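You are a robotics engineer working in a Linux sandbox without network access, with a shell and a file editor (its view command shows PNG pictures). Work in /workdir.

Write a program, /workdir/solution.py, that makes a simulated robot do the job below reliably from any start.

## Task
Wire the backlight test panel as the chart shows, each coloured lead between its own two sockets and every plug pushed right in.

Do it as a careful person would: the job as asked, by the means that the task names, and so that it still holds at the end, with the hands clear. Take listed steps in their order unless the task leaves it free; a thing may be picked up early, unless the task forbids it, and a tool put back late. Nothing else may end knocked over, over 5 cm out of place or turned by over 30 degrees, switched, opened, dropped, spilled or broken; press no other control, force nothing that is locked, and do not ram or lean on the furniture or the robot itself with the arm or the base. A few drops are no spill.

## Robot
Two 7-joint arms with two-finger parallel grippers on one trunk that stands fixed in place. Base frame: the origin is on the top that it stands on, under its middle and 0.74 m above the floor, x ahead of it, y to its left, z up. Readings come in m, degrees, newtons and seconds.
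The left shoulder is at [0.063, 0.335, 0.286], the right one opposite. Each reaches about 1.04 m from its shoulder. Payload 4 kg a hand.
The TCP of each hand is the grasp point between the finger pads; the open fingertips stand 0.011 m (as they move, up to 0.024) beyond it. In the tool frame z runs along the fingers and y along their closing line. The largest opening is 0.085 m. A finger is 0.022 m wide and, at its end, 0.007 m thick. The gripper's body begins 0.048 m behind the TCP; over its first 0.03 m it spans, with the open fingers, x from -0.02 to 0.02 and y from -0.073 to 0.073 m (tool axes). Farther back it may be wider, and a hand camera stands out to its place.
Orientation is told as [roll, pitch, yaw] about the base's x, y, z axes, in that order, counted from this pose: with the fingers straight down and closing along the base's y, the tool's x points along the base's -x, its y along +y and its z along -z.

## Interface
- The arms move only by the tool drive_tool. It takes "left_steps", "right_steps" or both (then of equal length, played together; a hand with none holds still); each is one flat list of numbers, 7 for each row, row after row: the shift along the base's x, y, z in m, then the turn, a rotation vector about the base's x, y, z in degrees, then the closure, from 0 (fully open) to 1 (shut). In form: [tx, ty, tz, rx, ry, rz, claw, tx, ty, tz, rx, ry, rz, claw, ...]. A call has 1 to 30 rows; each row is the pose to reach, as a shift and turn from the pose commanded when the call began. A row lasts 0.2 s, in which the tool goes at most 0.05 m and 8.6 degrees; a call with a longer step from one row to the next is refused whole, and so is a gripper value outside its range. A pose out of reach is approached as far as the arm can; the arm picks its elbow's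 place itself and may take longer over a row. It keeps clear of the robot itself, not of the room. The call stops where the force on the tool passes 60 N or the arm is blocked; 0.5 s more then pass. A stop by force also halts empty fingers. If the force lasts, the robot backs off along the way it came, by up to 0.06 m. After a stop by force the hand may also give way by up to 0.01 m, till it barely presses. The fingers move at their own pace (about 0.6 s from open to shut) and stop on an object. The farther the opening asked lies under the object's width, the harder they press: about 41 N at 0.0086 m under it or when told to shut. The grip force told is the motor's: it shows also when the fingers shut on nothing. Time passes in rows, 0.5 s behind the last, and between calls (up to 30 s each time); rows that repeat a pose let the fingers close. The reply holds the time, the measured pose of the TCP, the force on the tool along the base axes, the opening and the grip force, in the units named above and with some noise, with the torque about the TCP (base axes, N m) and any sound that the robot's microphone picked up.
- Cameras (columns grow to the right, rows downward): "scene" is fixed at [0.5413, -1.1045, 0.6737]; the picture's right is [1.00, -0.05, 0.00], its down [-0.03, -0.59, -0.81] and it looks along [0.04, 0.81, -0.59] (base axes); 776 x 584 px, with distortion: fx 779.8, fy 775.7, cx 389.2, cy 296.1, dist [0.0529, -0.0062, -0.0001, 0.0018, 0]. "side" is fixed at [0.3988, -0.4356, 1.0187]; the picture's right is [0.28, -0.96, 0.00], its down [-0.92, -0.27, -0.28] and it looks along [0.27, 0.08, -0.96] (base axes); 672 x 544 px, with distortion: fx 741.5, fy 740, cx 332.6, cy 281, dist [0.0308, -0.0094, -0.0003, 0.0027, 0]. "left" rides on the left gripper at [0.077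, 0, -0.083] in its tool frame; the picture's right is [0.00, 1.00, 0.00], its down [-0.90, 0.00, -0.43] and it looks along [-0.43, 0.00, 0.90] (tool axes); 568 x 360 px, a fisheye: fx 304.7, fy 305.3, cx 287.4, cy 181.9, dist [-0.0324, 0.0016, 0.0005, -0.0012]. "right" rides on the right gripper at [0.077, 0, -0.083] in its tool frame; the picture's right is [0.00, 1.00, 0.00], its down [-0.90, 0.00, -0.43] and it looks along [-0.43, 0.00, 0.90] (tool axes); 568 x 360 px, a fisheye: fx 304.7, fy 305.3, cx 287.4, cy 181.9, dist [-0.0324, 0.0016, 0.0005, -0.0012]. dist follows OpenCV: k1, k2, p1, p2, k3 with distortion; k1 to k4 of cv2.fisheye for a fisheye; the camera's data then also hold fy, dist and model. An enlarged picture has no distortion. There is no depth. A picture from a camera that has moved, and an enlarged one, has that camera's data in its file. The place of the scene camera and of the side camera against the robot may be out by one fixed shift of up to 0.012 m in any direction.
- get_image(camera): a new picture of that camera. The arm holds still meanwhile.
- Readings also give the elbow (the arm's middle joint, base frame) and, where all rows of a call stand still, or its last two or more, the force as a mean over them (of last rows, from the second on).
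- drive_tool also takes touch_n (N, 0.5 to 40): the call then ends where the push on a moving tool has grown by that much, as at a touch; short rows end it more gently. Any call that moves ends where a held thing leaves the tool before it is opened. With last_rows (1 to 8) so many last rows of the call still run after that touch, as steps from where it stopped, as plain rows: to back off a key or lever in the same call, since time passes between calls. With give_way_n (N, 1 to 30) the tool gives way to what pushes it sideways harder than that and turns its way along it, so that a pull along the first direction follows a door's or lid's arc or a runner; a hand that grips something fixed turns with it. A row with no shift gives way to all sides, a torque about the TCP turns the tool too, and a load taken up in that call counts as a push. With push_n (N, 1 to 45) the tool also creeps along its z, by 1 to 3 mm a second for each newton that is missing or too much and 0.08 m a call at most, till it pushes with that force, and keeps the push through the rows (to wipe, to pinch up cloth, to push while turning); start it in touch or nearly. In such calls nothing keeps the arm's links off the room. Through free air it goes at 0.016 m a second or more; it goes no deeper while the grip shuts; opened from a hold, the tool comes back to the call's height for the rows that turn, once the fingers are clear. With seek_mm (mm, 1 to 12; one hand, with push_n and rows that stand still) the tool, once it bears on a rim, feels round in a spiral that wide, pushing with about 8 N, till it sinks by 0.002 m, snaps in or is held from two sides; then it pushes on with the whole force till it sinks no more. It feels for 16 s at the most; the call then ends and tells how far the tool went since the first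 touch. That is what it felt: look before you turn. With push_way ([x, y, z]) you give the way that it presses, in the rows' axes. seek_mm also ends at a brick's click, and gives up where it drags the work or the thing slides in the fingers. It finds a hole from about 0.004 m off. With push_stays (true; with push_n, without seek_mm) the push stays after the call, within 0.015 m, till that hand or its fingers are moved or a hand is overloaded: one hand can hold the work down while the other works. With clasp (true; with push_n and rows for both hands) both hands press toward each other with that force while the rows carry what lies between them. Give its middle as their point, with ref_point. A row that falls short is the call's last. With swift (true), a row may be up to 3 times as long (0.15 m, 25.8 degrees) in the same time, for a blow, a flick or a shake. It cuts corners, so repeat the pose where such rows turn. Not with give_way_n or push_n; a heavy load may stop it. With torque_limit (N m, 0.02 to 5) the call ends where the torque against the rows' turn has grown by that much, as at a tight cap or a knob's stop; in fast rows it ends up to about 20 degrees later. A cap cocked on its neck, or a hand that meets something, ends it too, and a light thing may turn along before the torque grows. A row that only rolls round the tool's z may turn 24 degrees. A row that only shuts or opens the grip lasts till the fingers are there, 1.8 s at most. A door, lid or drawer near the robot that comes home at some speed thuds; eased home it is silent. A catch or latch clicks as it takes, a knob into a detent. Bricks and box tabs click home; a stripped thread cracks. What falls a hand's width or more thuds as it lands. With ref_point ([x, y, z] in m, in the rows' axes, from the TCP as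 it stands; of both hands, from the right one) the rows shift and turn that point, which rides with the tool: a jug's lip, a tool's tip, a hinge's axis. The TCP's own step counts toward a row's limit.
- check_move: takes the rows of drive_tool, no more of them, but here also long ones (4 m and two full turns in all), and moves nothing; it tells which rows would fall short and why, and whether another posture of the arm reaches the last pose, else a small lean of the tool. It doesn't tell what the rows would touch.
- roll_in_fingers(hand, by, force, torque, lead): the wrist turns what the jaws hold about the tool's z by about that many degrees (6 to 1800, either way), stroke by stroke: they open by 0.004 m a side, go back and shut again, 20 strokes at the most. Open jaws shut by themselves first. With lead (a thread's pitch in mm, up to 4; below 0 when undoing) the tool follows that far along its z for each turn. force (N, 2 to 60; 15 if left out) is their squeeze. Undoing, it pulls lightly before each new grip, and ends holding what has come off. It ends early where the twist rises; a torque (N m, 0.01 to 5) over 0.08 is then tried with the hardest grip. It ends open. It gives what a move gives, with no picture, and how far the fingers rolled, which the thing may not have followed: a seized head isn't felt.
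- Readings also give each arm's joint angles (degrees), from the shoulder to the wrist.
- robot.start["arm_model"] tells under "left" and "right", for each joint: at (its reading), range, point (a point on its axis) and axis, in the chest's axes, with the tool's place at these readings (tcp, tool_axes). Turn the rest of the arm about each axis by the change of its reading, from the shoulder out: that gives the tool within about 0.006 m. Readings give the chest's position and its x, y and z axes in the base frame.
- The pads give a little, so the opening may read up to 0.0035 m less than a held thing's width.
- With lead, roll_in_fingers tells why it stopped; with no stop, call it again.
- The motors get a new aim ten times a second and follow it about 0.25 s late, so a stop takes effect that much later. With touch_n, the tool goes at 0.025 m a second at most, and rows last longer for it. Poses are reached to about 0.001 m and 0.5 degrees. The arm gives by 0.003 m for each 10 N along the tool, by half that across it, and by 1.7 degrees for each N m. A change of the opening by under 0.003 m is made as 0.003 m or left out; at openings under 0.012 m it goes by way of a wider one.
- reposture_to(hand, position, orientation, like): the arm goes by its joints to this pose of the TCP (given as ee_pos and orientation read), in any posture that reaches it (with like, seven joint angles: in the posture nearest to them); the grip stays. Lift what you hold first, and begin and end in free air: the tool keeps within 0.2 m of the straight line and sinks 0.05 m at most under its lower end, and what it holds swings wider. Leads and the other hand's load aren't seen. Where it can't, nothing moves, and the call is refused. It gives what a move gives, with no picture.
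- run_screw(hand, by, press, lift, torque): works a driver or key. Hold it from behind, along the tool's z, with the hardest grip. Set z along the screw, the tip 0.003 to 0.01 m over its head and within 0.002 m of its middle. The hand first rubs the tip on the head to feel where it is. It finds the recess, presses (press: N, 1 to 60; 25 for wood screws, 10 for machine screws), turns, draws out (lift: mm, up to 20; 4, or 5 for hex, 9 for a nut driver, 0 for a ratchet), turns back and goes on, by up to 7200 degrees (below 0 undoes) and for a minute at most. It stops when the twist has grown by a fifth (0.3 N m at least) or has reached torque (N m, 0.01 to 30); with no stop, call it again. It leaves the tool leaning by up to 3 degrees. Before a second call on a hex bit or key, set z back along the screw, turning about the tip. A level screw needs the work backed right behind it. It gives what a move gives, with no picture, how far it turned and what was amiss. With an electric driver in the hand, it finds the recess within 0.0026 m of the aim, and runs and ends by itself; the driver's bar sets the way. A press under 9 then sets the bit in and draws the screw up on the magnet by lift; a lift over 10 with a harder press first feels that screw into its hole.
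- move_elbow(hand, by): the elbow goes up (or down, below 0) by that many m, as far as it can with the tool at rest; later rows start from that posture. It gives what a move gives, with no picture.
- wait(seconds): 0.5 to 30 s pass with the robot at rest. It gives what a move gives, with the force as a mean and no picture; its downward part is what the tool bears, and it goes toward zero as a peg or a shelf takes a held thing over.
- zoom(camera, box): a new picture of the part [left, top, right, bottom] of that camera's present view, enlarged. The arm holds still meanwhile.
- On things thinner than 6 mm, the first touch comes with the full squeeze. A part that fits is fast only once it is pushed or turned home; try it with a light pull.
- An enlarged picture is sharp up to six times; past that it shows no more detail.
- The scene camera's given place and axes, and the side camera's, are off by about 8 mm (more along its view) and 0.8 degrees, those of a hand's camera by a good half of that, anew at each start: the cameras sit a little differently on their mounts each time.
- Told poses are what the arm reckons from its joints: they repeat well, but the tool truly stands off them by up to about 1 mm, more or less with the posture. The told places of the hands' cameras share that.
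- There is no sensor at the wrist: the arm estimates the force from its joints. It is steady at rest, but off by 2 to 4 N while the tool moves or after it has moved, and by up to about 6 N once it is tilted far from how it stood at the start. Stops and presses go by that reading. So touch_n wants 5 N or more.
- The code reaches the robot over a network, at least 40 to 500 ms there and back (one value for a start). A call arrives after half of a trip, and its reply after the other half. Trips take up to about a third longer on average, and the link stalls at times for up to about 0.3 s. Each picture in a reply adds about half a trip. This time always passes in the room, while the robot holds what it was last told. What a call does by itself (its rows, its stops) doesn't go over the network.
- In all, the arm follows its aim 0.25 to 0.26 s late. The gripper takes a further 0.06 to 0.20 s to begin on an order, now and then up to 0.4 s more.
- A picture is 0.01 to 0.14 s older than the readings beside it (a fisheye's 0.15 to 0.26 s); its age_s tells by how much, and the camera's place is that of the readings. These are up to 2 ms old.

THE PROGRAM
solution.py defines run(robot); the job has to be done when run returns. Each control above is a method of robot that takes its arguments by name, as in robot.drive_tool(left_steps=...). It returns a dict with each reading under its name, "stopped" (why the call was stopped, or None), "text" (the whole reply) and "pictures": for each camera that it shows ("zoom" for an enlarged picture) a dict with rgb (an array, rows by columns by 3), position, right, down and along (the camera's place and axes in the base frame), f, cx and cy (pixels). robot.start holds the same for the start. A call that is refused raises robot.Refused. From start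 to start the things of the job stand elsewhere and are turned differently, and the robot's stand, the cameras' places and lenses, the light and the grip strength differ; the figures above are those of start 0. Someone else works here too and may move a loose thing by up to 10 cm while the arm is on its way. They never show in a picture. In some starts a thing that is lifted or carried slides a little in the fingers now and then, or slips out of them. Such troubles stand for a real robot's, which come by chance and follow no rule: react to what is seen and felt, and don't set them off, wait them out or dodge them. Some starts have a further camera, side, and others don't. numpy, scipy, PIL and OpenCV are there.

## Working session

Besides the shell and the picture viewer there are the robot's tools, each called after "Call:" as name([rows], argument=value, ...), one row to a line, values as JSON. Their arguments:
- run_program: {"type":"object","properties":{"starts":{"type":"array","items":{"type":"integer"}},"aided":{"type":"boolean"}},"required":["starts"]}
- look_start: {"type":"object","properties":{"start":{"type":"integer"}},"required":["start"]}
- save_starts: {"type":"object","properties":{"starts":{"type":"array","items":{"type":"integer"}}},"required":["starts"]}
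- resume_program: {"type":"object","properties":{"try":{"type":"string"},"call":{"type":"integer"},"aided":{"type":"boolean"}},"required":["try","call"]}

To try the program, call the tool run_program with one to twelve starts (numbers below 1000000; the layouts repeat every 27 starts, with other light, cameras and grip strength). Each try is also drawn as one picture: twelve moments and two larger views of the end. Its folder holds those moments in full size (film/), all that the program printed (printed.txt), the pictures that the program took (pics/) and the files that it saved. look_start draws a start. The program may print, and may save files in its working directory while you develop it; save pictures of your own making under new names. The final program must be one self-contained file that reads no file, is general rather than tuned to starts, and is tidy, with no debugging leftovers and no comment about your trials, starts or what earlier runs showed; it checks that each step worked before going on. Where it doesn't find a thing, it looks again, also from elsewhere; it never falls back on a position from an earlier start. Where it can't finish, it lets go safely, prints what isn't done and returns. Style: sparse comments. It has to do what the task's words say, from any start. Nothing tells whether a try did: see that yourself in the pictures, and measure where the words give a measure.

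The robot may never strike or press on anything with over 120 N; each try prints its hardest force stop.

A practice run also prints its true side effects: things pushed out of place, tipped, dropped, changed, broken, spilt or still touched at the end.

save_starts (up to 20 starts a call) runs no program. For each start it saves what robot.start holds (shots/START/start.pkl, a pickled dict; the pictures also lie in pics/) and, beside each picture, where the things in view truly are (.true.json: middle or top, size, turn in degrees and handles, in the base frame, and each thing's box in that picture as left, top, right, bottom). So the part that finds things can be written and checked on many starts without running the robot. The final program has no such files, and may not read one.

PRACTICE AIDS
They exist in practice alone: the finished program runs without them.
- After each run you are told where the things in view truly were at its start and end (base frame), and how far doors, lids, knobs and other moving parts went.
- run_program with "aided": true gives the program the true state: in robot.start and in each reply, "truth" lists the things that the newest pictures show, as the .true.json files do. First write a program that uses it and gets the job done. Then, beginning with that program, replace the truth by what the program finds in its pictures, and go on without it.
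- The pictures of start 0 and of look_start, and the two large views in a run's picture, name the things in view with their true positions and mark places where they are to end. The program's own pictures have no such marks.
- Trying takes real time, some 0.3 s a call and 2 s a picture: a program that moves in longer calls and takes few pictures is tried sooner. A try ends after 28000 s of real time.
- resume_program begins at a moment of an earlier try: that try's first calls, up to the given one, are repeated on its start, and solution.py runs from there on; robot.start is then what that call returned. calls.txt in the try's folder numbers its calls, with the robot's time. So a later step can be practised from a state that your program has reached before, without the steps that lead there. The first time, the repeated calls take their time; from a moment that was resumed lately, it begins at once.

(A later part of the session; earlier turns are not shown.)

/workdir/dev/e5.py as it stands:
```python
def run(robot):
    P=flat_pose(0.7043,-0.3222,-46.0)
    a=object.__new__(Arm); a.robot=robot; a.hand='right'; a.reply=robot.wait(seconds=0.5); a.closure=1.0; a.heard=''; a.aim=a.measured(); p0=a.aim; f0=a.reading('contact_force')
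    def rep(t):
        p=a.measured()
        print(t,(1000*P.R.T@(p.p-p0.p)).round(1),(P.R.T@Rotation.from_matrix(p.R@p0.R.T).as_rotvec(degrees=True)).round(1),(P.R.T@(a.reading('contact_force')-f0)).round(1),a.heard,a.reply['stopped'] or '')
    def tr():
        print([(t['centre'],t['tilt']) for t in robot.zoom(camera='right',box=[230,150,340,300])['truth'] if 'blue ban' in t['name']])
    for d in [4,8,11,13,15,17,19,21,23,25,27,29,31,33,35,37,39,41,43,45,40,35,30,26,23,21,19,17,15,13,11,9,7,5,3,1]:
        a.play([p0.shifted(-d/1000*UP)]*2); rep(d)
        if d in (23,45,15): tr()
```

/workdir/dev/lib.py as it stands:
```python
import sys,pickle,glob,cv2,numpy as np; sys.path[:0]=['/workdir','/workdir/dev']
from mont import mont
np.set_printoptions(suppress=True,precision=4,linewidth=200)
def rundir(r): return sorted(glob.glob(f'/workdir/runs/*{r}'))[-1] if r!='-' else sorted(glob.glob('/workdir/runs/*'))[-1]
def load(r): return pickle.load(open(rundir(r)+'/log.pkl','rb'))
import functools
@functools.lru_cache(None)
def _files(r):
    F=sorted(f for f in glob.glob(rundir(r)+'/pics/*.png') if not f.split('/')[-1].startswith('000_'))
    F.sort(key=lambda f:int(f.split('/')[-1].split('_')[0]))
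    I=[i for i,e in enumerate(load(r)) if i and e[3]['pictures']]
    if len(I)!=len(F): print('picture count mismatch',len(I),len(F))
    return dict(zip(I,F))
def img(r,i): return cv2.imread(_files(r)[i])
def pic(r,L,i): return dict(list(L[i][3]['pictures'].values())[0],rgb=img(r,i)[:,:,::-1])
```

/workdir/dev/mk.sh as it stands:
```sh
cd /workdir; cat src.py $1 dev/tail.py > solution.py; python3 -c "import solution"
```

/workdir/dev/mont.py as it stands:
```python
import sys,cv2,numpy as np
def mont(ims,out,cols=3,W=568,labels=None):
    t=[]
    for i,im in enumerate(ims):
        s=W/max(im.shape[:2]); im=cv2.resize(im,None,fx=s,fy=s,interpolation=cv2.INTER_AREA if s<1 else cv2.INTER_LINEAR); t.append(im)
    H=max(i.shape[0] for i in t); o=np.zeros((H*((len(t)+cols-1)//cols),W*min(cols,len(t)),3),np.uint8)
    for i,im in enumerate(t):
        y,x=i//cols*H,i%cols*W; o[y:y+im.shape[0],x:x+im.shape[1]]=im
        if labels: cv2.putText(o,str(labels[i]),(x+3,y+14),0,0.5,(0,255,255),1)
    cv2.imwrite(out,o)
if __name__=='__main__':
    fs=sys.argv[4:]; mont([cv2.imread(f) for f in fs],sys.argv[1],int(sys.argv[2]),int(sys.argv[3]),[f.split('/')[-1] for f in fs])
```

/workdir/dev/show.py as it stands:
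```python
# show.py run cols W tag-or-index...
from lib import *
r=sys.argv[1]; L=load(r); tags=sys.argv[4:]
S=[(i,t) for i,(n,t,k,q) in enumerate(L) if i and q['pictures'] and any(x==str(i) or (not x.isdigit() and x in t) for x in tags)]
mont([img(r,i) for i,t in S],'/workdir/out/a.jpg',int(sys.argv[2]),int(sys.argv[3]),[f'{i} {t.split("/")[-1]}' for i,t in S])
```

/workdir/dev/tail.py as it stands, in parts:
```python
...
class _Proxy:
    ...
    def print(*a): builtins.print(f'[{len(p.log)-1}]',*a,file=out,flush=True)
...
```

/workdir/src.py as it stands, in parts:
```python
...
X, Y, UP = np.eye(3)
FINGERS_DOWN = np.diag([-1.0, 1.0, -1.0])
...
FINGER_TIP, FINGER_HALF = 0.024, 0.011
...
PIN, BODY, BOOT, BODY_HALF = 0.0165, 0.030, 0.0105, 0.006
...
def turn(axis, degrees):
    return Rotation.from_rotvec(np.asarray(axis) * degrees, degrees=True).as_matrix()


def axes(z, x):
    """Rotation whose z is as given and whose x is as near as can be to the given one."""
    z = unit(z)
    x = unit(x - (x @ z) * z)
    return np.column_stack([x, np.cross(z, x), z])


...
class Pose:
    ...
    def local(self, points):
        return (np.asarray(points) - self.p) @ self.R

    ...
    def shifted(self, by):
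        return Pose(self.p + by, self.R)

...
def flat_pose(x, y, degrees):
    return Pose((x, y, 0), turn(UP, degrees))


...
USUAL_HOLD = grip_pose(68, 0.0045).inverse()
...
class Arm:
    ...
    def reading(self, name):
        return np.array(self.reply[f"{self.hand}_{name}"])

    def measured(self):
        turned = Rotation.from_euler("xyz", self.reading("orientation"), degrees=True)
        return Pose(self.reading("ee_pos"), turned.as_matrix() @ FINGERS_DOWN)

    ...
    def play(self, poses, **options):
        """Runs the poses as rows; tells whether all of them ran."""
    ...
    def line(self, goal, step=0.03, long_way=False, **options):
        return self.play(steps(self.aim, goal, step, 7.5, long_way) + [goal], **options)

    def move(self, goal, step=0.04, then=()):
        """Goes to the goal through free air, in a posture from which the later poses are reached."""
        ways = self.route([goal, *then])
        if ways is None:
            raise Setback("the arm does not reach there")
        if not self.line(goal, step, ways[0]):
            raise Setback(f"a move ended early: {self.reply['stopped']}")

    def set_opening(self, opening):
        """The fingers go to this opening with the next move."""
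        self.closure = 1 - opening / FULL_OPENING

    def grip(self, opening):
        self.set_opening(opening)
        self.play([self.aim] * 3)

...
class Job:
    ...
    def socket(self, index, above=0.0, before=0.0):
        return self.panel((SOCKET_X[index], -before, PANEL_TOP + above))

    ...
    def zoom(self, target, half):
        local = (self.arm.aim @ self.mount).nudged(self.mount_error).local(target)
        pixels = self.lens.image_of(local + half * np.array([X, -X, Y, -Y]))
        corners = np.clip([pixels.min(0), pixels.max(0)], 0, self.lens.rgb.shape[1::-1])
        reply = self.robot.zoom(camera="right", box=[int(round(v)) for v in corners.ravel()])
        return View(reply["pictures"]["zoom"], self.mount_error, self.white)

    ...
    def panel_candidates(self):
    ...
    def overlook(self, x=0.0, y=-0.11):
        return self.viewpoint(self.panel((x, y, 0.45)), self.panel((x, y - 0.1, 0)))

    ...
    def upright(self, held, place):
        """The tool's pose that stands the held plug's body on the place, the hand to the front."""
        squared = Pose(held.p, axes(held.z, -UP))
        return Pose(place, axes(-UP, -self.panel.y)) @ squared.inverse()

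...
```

View /workdir/out/a.jpg

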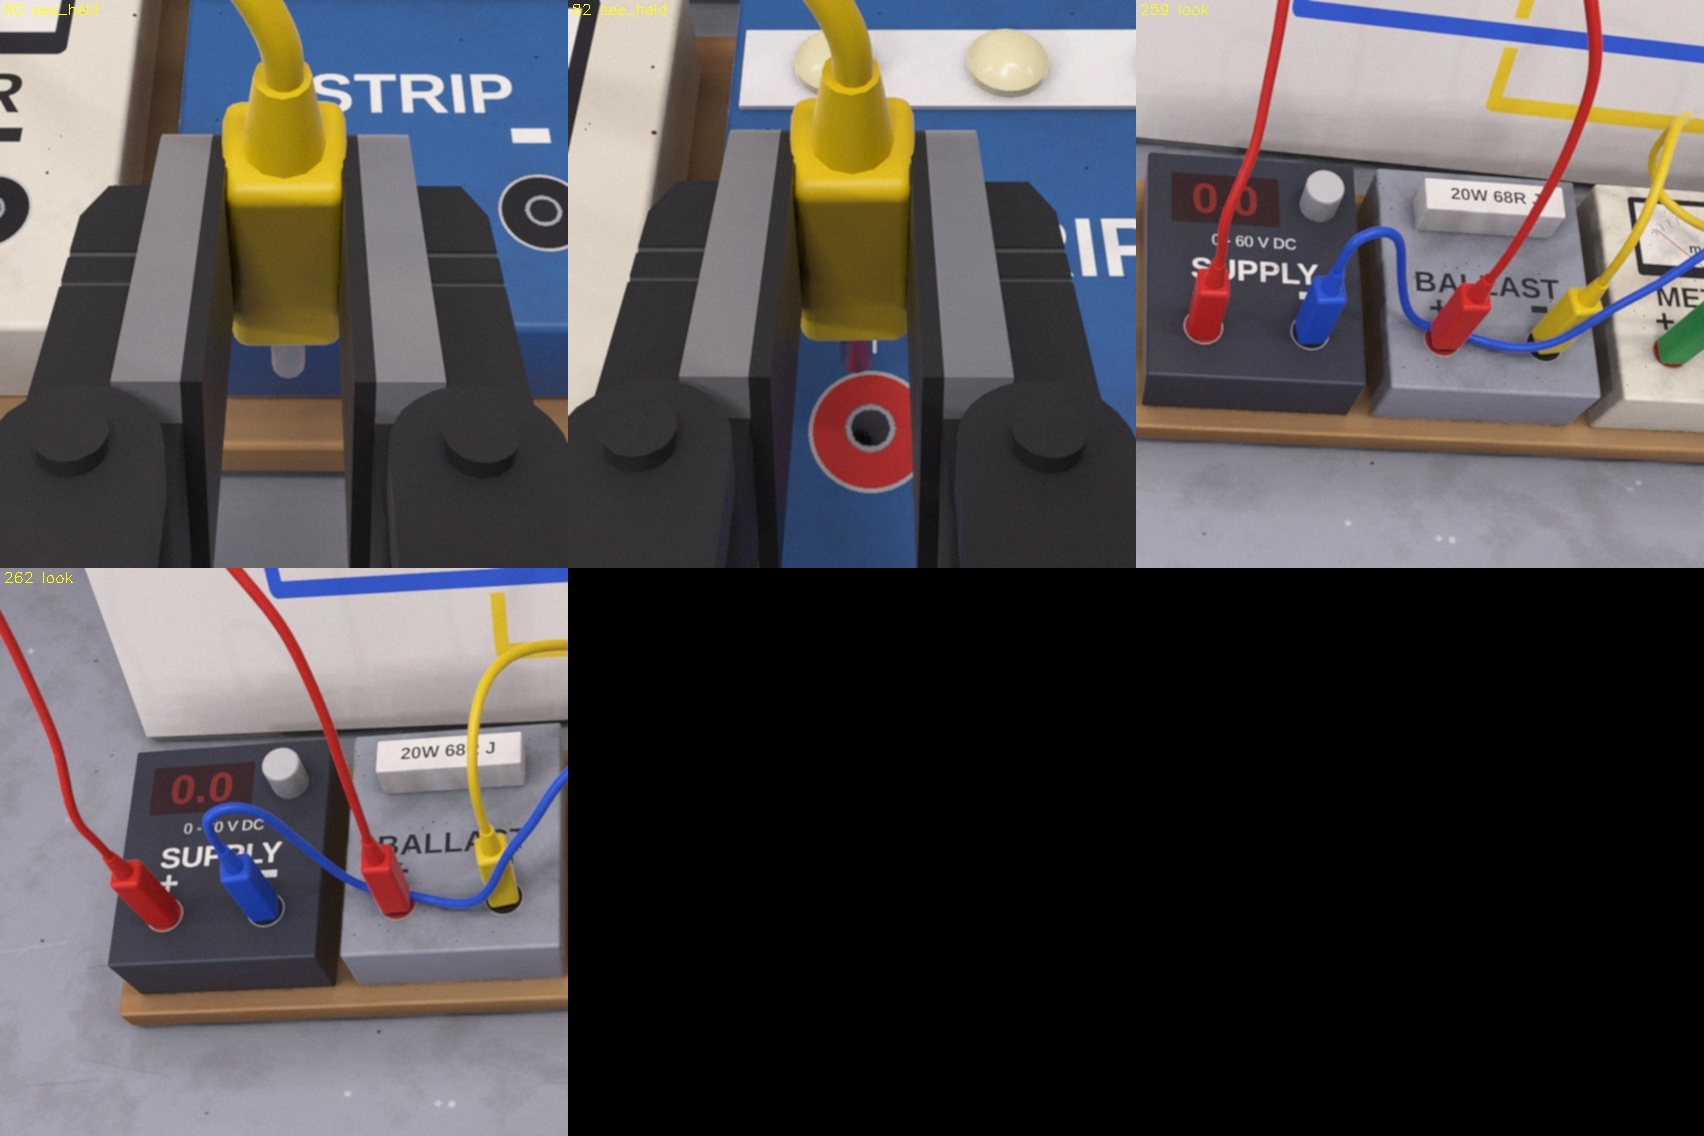

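```bash
cd /workdir/dev && cat > e6.py <<'E'

def run(robot):
    P=flat_pose(0.6985,-0.3100,-42.7)
    a=object.__new__(Arm); a.robot=robot; a.hand='right'; a.reply=robot.wait(seconds=0.5); a.closure=0.0; a.heard=''; a.aim=a.measured()
    J=object.__new__(Job); J.panel=P
    def rep(t):
        p=a.measured()
        print(t,(1000*P.R.T@(p.p-p0.p)).round(1),(P.R.T@Rotation.from_matrix(p.R@p0.R.T).as_rotvec(degrees=True)).round(1),(P.R.T@(a.reading('contact_force')-f0)).round(1),a.reading('opening'),a.heard,a.reply['stopped'] or '')
    def tr(k):
        print([((1000*P.local(t['centre'])).round(),t['tilt'],t['yaw']) for t in robot.zoom(camera='right',box=[200,150,370,320])['truth'] if 'ban' in t['name'] and np.linalg.norm(t['centre']-J.socket(k))<.025])
    for k,op in ((3,0),(2,0.009)):
        t=J.upright(USUAL_HOLD,J.socket(k))
        p0=t.shifted(J.socket(k,BODY,-0.002)-t((-FINGER_HALF,0,FINGER_TIP)))
        a.set_opening(0.026); up=p0.shifted(0.004*UP)
        a.move(up.shifted(0.03*UP-0.08*t.z)); a.line(up,0.012); f0=a.reading('contact_force'); tr(k)
        a.grip(op); rep('shut'); tr(k)
        for d in [-2,0,2,4,6,9,12,15,18,21,24,27,15,5,0]:
            a.play([p0.shifted(-d/1000*UP)]*2); rep(d)
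            if d in (0,4,27): tr(k)
        a.grip(0.026); a.line(a.aim.shifted(-0.06*t.z),0.012); tr(k)
    # pull on body of plug 0
    p0=J.upright(USUAL_HOLD,J.socket(0)); a.move(p0.shifted(0.03*UP-0.08*t.z)); a.line(p0,0.012); f0=a.reading('contact_force'); a.grip(0); rep('shut')
    for d in [1,2,3,4,5,6,7]:
        a.play([p0.shifted(d/1000*UP)]*2); rep(d)
    tr(0); a.grip(0.026); tr(0)
E
sh mk.sh dev/e6.py
```

```text
(no output)
```

Call:
resume_program(try="011_start5", call=204, aided=true)

```text
start 5: the program ran to its end; ended at 405 s after 71 calls; force stops 0; side effects: none; picture: runs/013_start5/film.png
truly, at the start (base frame, m): red patch lead middle [0.53, -0.338, 0.003]; red banana plug middle [0.415, -0.204, 0.006], turned 120.0 degrees; red banana plug middle [0.641, -0.477, 0.006], turned 119.0 degrees; yellow patch lead middle [0.594, -0.298, 0.003]; yellow banana plug middle [0.478, -0.162, 0.006], turned 149.0 degrees; yellow banana plug middle [0.709, -0.435, 0.006], turned 157.0 degrees; green patch lead middle [0.583, -0.497, 0.003]; green banana plug middle [0.456, -0.372, 0.006], turned 121.0 degrees; green banana plug middle [0.711, -0.622, 0.006], turned 117.0 degrees; blue patch lead middle [0.636, -0.405, 0.003]; blue banana plug middle [0.492, -0.298, 0.006], turned -74.0 degrees; blue banana plug middle [0.775, -0.517, 0.006], turned 164.0 degrees
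truly, at the end (base frame, m): red patch lead middle [0.624, -0.211, 0.15]; red banana plug middle [0.573, -0.193, 0.054], turned 48.0 degrees; red banana plug middle [0.646, -0.262, 0.056], turned -132.0 degrees; yellow patch lead middle [0.748, -0.308, 0.086]; yellow banana plug middle [0.678, -0.291, 0.054], turned 55.0 degrees; yellow banana plug middle [0.793, -0.397, 0.054], turned 51.0 degrees; green patch lead middle [0.583, -0.497, 0.003]; green banana plug middle [0.456, -0.372, 0.006], turned 121.0 degrees; green banana plug middle [0.711, -0.622, 0.006], turned 117.0 degrees; blue patch lead middle [0.677, -0.284, 0.08]; blue banana plug middle [0.605, -0.223, 0.054], turned 53.0 degrees; blue banana plug middle [0.752, -0.359, 0.054], turned -132.0 degrees; backlight test panel middle [0.719, -0.288, 0.028], turned -43.0 degrees; wiring chart middle [0.842, -0.152, 0.133], turned -45.0 degrees
```

```bash
cd /workdir; cat $(ls -d runs/* | tail -1)/out.txt; cd dev; python3 show.py - 7 260 tr
```

```text
[5] [(array([-28.,   0.,  56.]), 0, 57.0)]
[6] shut [ 0.  -0.2  5. ] [ 0.  0. -0.] [ 1.6 -1.8  1.4] 0.0069  
[7] [(array([-28.,   0.,  56.]), 1, 57.0)]
[8] -2 [ 0.  -0.2  5. ] [0.1 0.  0. ] [ 1.1 -2.5  4.1] 0.0069  
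[9] 0 [0.2 0.1 5. ] [ 0.3 -0.1  0.1] [ 0.8 -2.9  6.8] 0.0069  
[10] [(array([-28.,   0.,  56.]), 1, 57.0)]
[11] 2 [0.5 0.5 5. ] [ 0.5 -0.1  0.1] [-0.2 -3.3  9.6] 0.0069  
[12] 4 [0.5 0.5 5. ] [ 0.7 -0.3  0.2] [ 0.  -3.4 12.2] 0.0069  
[13] [(array([-27.,   1.,  56.]), 1, 57.0)]
[14] 6 [0.5 0.5 4.9] [ 0.8 -0.4  0.1] [-0.5 -4.4 15.3] 0.0069  
[15] 9 [0.8 0.7 4.7] [ 1.1 -0.4  0.2] [-1.4 -5.8 19.5] 0.0069  
[16] 12 [1.  1.2 4.1] [ 1.4 -0.5  0.2] [-2.9 -6.9 23.2] 0.0071  
[17] 15 [0.9 1.5 2.5] [ 1.7 -0.6  0.3] [-1.5 -4.8 24.7] 0.0071  
[18] 18 [1.1 1.4 1. ] [ 1.7 -0.5  0.4] [-3.2 -7.  27.8] 0.0071  
[19] 21 [0.7 1.7 0.7] [ 2.  -0.7  0.3] [-2.9 -6.7 30.5] 0.0071  
[20] 24 [ 0.9  1.9 -0.3] [ 2.2 -0.8  0.4] [-3.9 -8.4 33.8] 0.0071  
[21] 27 [ 0.8  2.2 -1. ] [ 2.5 -0.8  0.6] [-5.4 -8.6 37.6] 0.0076  
[22] [(array([-27.,   1.,  54.]), 2, 56.0)]
[23] 15 [ 0.9  2.4 -0.8] [ 1.6 -0.5  0.3] [-0.9 -2.3 20.4] 0.0076  
[24] 5 [ 0.5  2.2 -0.5] [ 0.7 -0.2  0. ] [1.4 2.6 5.4] 0.0076  
[25] 0 [ 0.3  1.2 -0.1] [0.1 0.  0.1] [1.6 2.  0.3] 0.0076  
[26] [(array([-27.,  -1.,  54.]), 1, 56.0)]
[29] [(array([-28.,   0.,  54.]), 1, 55.0)]
[33] [(array([-71.,  -0.,  56.]), 1, -131.0)]
[34] shut [ 0.4 -0.1  4.6] [ 0.   0.2 -0. ] [-0.3  0.3  0. ] 0.0087  
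[35] [(array([-71.,  -0.,  56.]), 1, -131.0)]
[36] -2 [0.4 0.  2.3] [0.  0.2 0.1] [-1.2  0.5 -1. ] 0.0087  
[37] 0 [0.5 0.1 2. ] [0.2 0.2 0.2] [-1.4 -0.2  1.7] 0.0087  
[38] [(array([-71.,  -0.,  56.]), 1, -131.0)]
[39] 2 [0.7 0.4 1.8] [0.3 0.1 0.2] [-1.5 -0.9  3.4] 0.0087  
[40] 4 [0.8 0.8 1.5] [0.6 0.1 0.1] [-2.2 -1.4  6.9] 0.0087  
[41] [(array([-71.,  -0.,  56.]), 1, -131.0)]
[42] 6 [1.  0.8 1.1] [ 0.8 -0.   0.2] [-2.7 -0.7 10.1] 0.0087  
[43] 9 [1.  0.9 1. ] [ 1.1 -0.2  0.1] [-3.2 -3.3 15.5] 0.0092  
[44] 12 [1.2 1.  0.9] [ 1.4 -0.3  0.3] [-4.8 -4.3 20.3] 0.0092  
[45] 15 [1.3 1.1 0.8] [ 1.6 -0.4  0.4] [-5.7 -5.5 23.2] 0.0092  
[46] 18 [1.3 1.3 0.6] [ 1.9 -0.4  0.5] [-6.6 -6.6 27.2] 0.0092  
[47] 21 [1.3 1.4 0.5] [ 2.2 -0.5  0.5] [-7.6 -8.5 32.2] 0.0092  
[48] 24 [1.3 1.4 0.1] [ 2.5 -0.6  0.6] [ -8.2 -10.1  37.3] 0.0097  
[49] 27 [ 1.3  1.4 -0.1] [ 2.8 -0.6  0.6] [ -9.  -11.8  42.4] 0.0097  
[50] [(array([-71.,   1.,  56.]), 2, -131.0)]
[51] 15 [1.  1.6 0.2] [ 1.7 -0.3  0.4] [-3.4 -3.7 22.6] 0.0097  
[52] 5 [1.1 0.9 0.9] [0.6 0.1 0.2] [-2.7 -0.8  8. ] 0.0097  
[53] 0 [0.8 0.2 1.4] [0.2 0.1 0.1] [-0.9 -0.   2.4] 0.0097  
[54] [(array([-71.,  -0.,  56.]), 1, -132.0)]
[57] [(array([-71.,  -0.,  56.]), 1, -132.0)]
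[61] shut [0.3 0.  0.2] [0.2 0.1 0.1] [ 0.3 -0.5  0.4] 0.012  
[62] 1 [0.3 0.2 0.3] [0.1 0.1 0.1] [ 0.3 -0.2 -2.8] 0.012  
[63] 2 [0.4 0.2 0.3] [-0.1  0.2 -0. ] [ 0.2 -0.2 -7. ] 0.012  
[64] 3 [0.4 0.4 0.4] [-0.3  0.2  0.1] [  0.3  -0.6 -11.4] 0.012  
[65] 4 [0.7 0.  1.1] [-0.4  0.3  0.1] [ -0.7  -0.1 -13.4] 0.012  
[66] 5 [1.  0.6 2. ] [-0.5  0.2  0.1] [  0.1  -0.7 -13.3] 0.012  
[67] 6 [0.8 0.5 3.3] [-0.4  0.  -0. ] [  2.8   0.3 -13.4] 0.012  
[68] 7 [0.6 0.7 3.8] [-0.4  0.2 -0. ] [  1.4   0.1 -13.8] 0.012  
[69] [(array([-172.,    1.,   57.]), 1, 48.0)]
[71] [(array([-172.,    1.,   54.]), 1, 48.0)]
```

View /workdir/out/a.jpg

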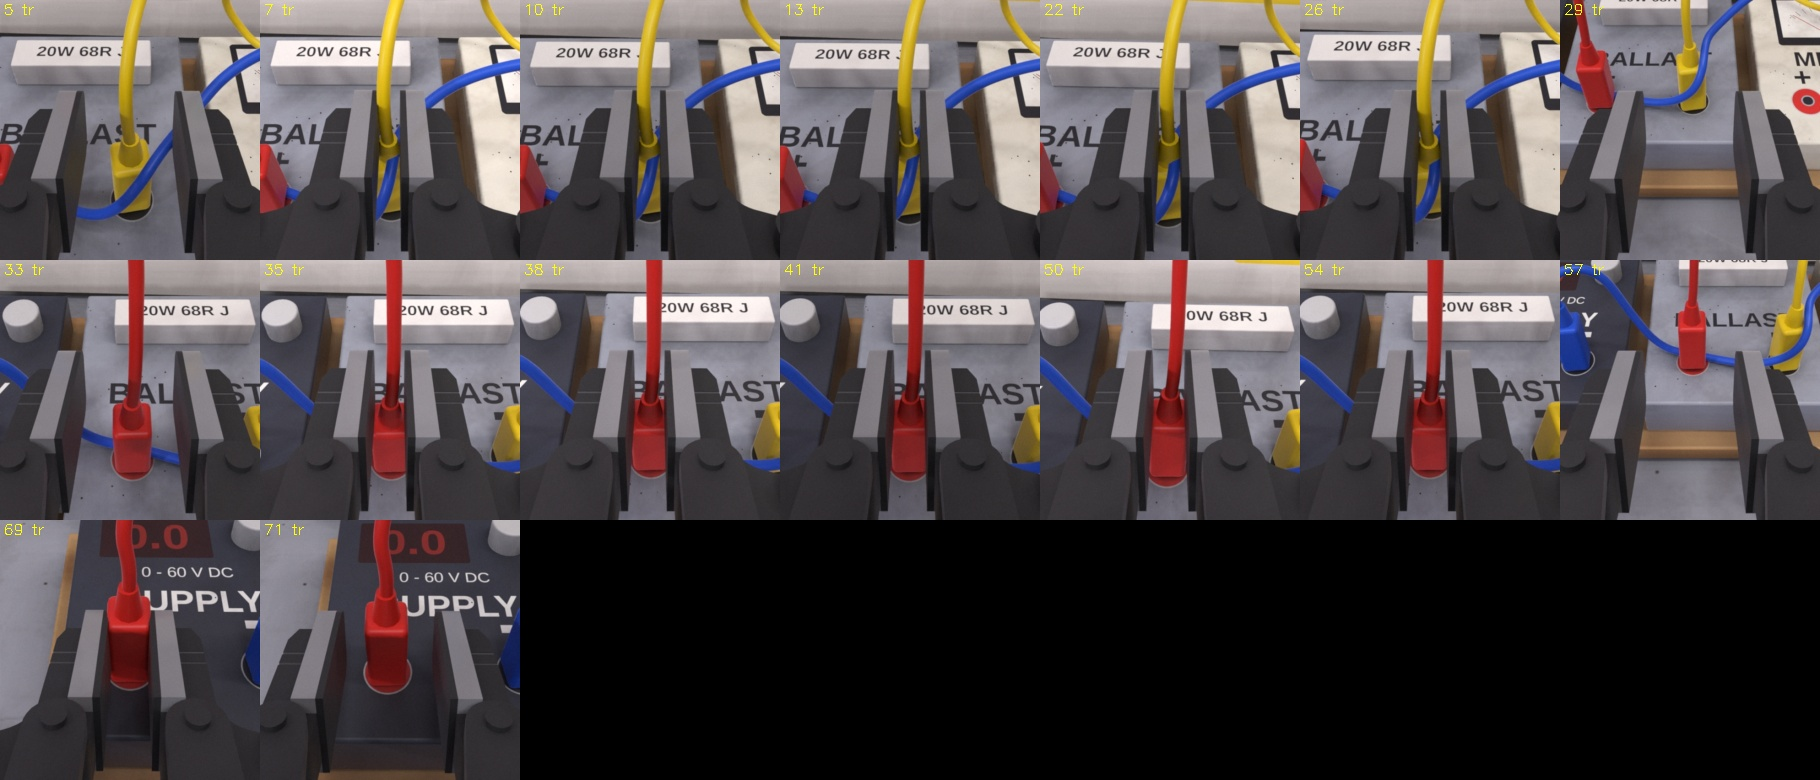

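```bash
cd /workdir/dev
cat > e7.py <<'E'

def run(robot):
    J=Job(robot); a=J.arm
    J.helper.move(Pose(J.helper.shoulder + (0.33, -0.05, 0.1), turn(UP, 20) @ FINGERS_DOWN))
    J.panel=next(J.panel_candidates())
    def tr():
        T=robot.get_image(camera='right')['truth']; return T
    a.move(J.overlook()); T=tr()
    def pan(T):
        t=next(t for t in T if 'panel' in t['name']); return flat_pose(*t['centre'][:2],t['yaw'])@flat_pose(0,-.03,0)
    P0=J.panel=pan(T)
    Y_=[P0.local(t['centre']) for t in T if 'yellow ban' in t['name']]
    s=np.sign(max(Y_,key=lambda p:abs(p[0]))[0])
    def look():
        J.look(P0((s*0.17,-0.08,0.3)),P0((s*0.19,-0.03,0)),0.1)
        T=tr(); print([(t['name'][:10],(1000*P0.local(t['centre'])).round(),t['yaw'],t['tilt']) for t in T if 'yellow ban' in t['name'] or 'panel' in t['name'] or 'chart' in t['name']])
    look()
    R=axes(-UP+0.35*P0.y,P0.y)
    def at(y,z): return Pose(P0((s*0.175,y,z))-R@(FINGER_HALF,0,FINGER_TIP),R)
    for d in (0.012,0.026):
        a.set_opening(0); a.move(at(-0.04,0.08)); a.line(at(-0.035,0.03),0.012); f0=a.reading('contact_force')
        a.line(at(-0.022+d,0.03),0.004); print(P0.R.T@(a.reading('contact_force')-f0),P0.R.T@(a.measured().p-a.aim.p))
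        a.line(at(-0.04,0.08),0.01); a.set_opening(0.085); look()
E
sh mk.sh dev/e7.py
```

```text
(no output)
```

Call:
run_program(starts=[6,7,24], aided=true)

```text
start 6: the program ran to its end; ended at 34 s after 29 calls; force stops 0; side effects: none; picture: runs/014_start6/film.png
truly, at the start (base frame, m): red patch lead middle [0.722, -0.446, 0.003]; red banana plug middle [0.582, -0.336, 0.006], turned 109.0 degrees; red banana plug middle [0.862, -0.557, 0.006], turned 121.0 degrees; yellow patch lead middle [0.603, -0.234, 0.003]; yellow banana plug middle [0.517, -0.077, 0.006], turned 119.0 degrees; yellow banana plug middle [0.69, -0.39, 0.006], turned 111.0 degrees; green patch lead middle [0.529, -0.382, 0.003]; green banana plug middle [0.419, -0.241, 0.006], turned 90.0 degrees; green banana plug middle [0.639, -0.522, 0.006], turned 83.0 degrees; blue patch lead middle [0.605, -0.432, 0.003]; blue banana plug middle [0.484, -0.3, 0.006], turned -148.0 degrees; blue banana plug middle [0.728, -0.561, 0.006], turned 145.0 degrees
truly, at the end (base frame, m): red patch lead middle [0.722, -0.446, 0.003]; red banana plug middle [0.582, -0.336, 0.006], turned 126.0 degrees; red banana plug middle [0.862, -0.557, 0.006], turned 133.0 degrees; yellow patch lead middle [0.607, -0.226, 0.003]; yellow banana plug middle [0.513, -0.075, 0.006], turned 132.0 degrees; yellow banana plug middle [0.688, -0.385, 0.006], turned 144.0 degrees; green patch lead middle [0.529, -0.382, 0.003]; green banana plug middle [0.419, -0.241, 0.006], turned 90.0 degrees; green banana plug middle [0.639, -0.522, 0.006], turned 83.0 degrees; blue patch lead middle [0.605, -0.432, 0.003]; blue banana plug middle [0.484, -0.3, 0.006], turned -148.0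 degrees; blue banana plug middle [0.728, -0.561, 0.006], turned 145.0 degrees; backlight test panel middle [0.715, -0.266, 0.028], turned -48.0 degrees; wiring chart middle [0.835, -0.147, 0.133], turned -46.0 degrees

start 7: the program ran to its end; ended at 40 s after 29 calls; force stops 0; side effects: none; picture: runs/014_start7/film.png
truly, at the start (base frame, m): red patch lead middle [0.595, -0.433, 0.003]; red banana plug middle [0.463, -0.312, 0.006], turned 123.0 degrees; red banana plug middle [0.726, -0.554, 0.006], turned 129.0 degrees; yellow patch lead middle [0.741, -0.381, 0.002]; yellow banana plug middle [0.584, -0.295, 0.006], turned 129.0 degrees; yellow banana plug middle [0.897, -0.467, 0.007], turned 152.0 degrees; green patch lead middle [0.5, -0.433, 0.003]; green banana plug middle [0.376, -0.304, 0.006], turned 120.0 degrees; green banana plug middle [0.624, -0.561, 0.006], turned 116.0 degrees; blue patch lead middle [0.565, -0.306, 0.003]; blue banana plug middle [0.438, -0.182, 0.006], turned 159.0 degrees; blue banana plug middle [0.692, -0.431, 0.006], turned 169.0 degrees
truly, at the end (base frame, m): red patch lead middle [0.595, -0.433, 0.003]; red banana plug middle [0.463, -0.312, 0.006], turned 123.0 degrees; red banana plug middle [0.726, -0.554, 0.006], turned 129.0 degrees; yellow patch lead middle [0.746, -0.378, 0.002]; yellow banana plug middle [0.587, -0.296, 0.006], turned 152.0 degrees; yellow banana plug middle [0.901, -0.467, 0.007], turned 145.0 degrees; green patch lead middle [0.5, -0.433, 0.003]; green banana plug middle [0.376, -0.304, 0.006], turned 120.0 degrees; green banana plug middle [0.624, -0.561, 0.006], turned 116.0 degrees; blue patch lead middle [0.565, -0.306, 0.003]; blue banana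 plug middle [0.438, -0.182, 0.006], turned 159.0 degrees; blue banana plug middle [0.692, -0.431, 0.006], turned 169.0 degrees; green lithium cell middle [0.906, -0.654, 0.038], turned -70.0 degrees; green lithium cell middle [0.937, -0.623, 0.038], turned -33.0 degrees; backlight test panel middle [0.726, -0.268, 0.028], turned -42.0 degrees; green lithium cell middle [0.931, -0.68, 0.038], turned -46.0 degrees

start 24: the program ran to its end; ended at 37 s after 29 calls; force stops 0; side effects: none; picture: runs/014_start24/film.png
truly, at the start (base frame, m): red patch lead middle [0.501, -0.333, 0.004]; red banana plug middle [0.388, -0.195, 0.006], turned -165.0 degrees; red banana plug middle [0.611, -0.474, 0.006], turned 80.0 degrees; yellow patch lead middle [0.765, -0.389, 0.003]; yellow banana plug middle [0.607, -0.305, 0.006], turned -179.0 degrees; yellow banana plug middle [0.923, -0.472, 0.006], turned 154.0 degrees; green patch lead middle [0.644, -0.487, 0.005]; green banana plug middle [0.477, -0.476, 0.006], turned 45.0 degrees; green banana plug middle [0.802, -0.565, 0.006], turned -145.0 degrees; blue patch lead middle [0.547, -0.386, 0.003]; blue banana plug middle [0.387, -0.307, 0.006], turned 168.0 degrees; blue banana plug middle [0.707, -0.465, 0.006], turned 165.0 degrees
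truly, at the end (base frame, m): red patch lead middle [0.501, -0.333, 0.004]; red banana plug middle [0.388, -0.195, 0.006], turned -165.0 degrees; red banana plug middle [0.611, -0.474, 0.006], turned 80.0 degrees; yellow patch lead middle [0.765, -0.389, 0.003]; yellow banana plug middle [0.607, -0.305, 0.006], turned 144.0 degrees; yellow banana plug middle [0.923, -0.472, 0.006], turned 150.0 degrees; green patch lead middle [0.644, -0.487, 0.005]; green banana plug middle [0.477, -0.476, 0.006], turned 45.0 degrees; green banana plug middle [0.802, -0.565, 0.006], turned -145.0 degrees; blue patch lead middle [0.547, -0.386, 0.003]; blue banana plug middle [0.387, -0.307, 0.006], turned 168.0 degrees; blue banana plug middle [0.707, -0.465, 0.006], turned 165.0 degrees; green lithium cell middle [0.906, -0.654, 0.038], turned -70.0 degrees; green lithium cell middle [0.937, -0.623, 0.038], turned -33.0 degrees; backlight test panel middle [0.72, -0.268, 0.028], turned -42.0 degrees; green lithium cell middle [0.931, -0.68, 0.038], turned -46.0 degrees
```

```bash
cd /workdir; cat runs/014*/out.txt; cd dev; python3 - <<'E'
from lib import *
ims=[]
for s in (6,7,24):
    r=f'014_start{s}'; L=load(r); ims+=[img(r,i) for i,e in enumerate(L) if e[0]=='zoom']
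mont(ims,'../out/a.jpg',3,400)
E
```

```text
[11] [('yellow ban', array([-52., -67.,   6.]), -179.0, 90), ('yellow ban', array([290.,  38.,   6.]), 154.0, 90), ('backlight ', array([-0., 30., 28.]), -45.0, 0)]
[15] [-0.7778 -8.556   2.7   ] [ 0.0024 -0.0061  0.0006]
[20] [('yellow ban', array([-52., -67.,   6.]), -179.0, 90), ('yellow ban', array([290.,  38.,   6.]), 145.0, 90), ('backlight ', array([ 1., 32., 28.]), -44.0, 0)]
[24] [ 2.8284 -9.4752  1.    ] [ 0.004  -0.0079  0.0003]
[29] [('yellow ban', array([-52., -67.,   6.]), 144.0, 90), ('yellow ban', array([290.,  38.,   6.]), 150.0, 90), ('backlight ', array([ 2., 39., 28.]), -42.0, 0)]
[11] [('yellow ban', array([-276.,   34.,    6.]), 119.0, 91), ('yellow ban', array([ 68., -65.,   6.]), 111.0, 90), ('backlight ', array([-0., 30., 28.]), -45.0, 0), ('wiring cha', array([ -1., 210., 133.]), -46.0, 0)]
[15] [ -2.4749 -10.6773   3.1   ] [-0.0018 -0.0056 -0.0007]
[20] [('yellow ban', array([-276.,   34.,    6.]), 119.0, 90), ('yellow ban', array([ 68., -65.,   6.]), 167.0, 90), ('backlight ', array([-1., 34., 28.]), -46.0, 0), ('wiring cha', array([ -1., 210., 133.]), -46.0, 0)]
[24] [ -2.192  -11.3844   1.3   ] [-0.0028 -0.006  -0.0014]
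[29] [('yellow ban', array([-280.,   33.,    6.]), 132.0, 90), ('yellow ban', array([ 63., -63.,   6.]), 144.0, 90), ('backlight ', array([-2., 41., 28.]), -48.0, 0), ('wiring cha', array([ -1., 210., 133.]), -46.0, 0)]
[11] [('yellow ban', array([-78., -81.,   6.]), 129.0, 90), ('yellow ban', array([264.,  19.,   7.]), 152.0, 93), ('backlight ', array([-0., 30., 28.]), -45.0, 0)]
[15] [ 1.4142 -8.2024  2.4   ] [ 0.0026 -0.0068 -0.0004]
[20] [('yellow ban', array([-78., -81.,   6.]), 130.0, 90), ('yellow ban', array([265.,  19.,   7.]), 151.0, 93), ('backlight ', array([ 1., 32., 28.]), -44.0, 0)]
[24] [ 0.8485 -9.4752  0.3   ] [ 0.0044 -0.0082 -0.0001]
[29] [('yellow ban', array([-76., -80.,   6.]), 152.0, 90), ('yellow ban', array([267.,  22.,   7.]), 145.0, 94), ('backlight ', array([ 3., 38., 28.]), -42.0, 0)]
```

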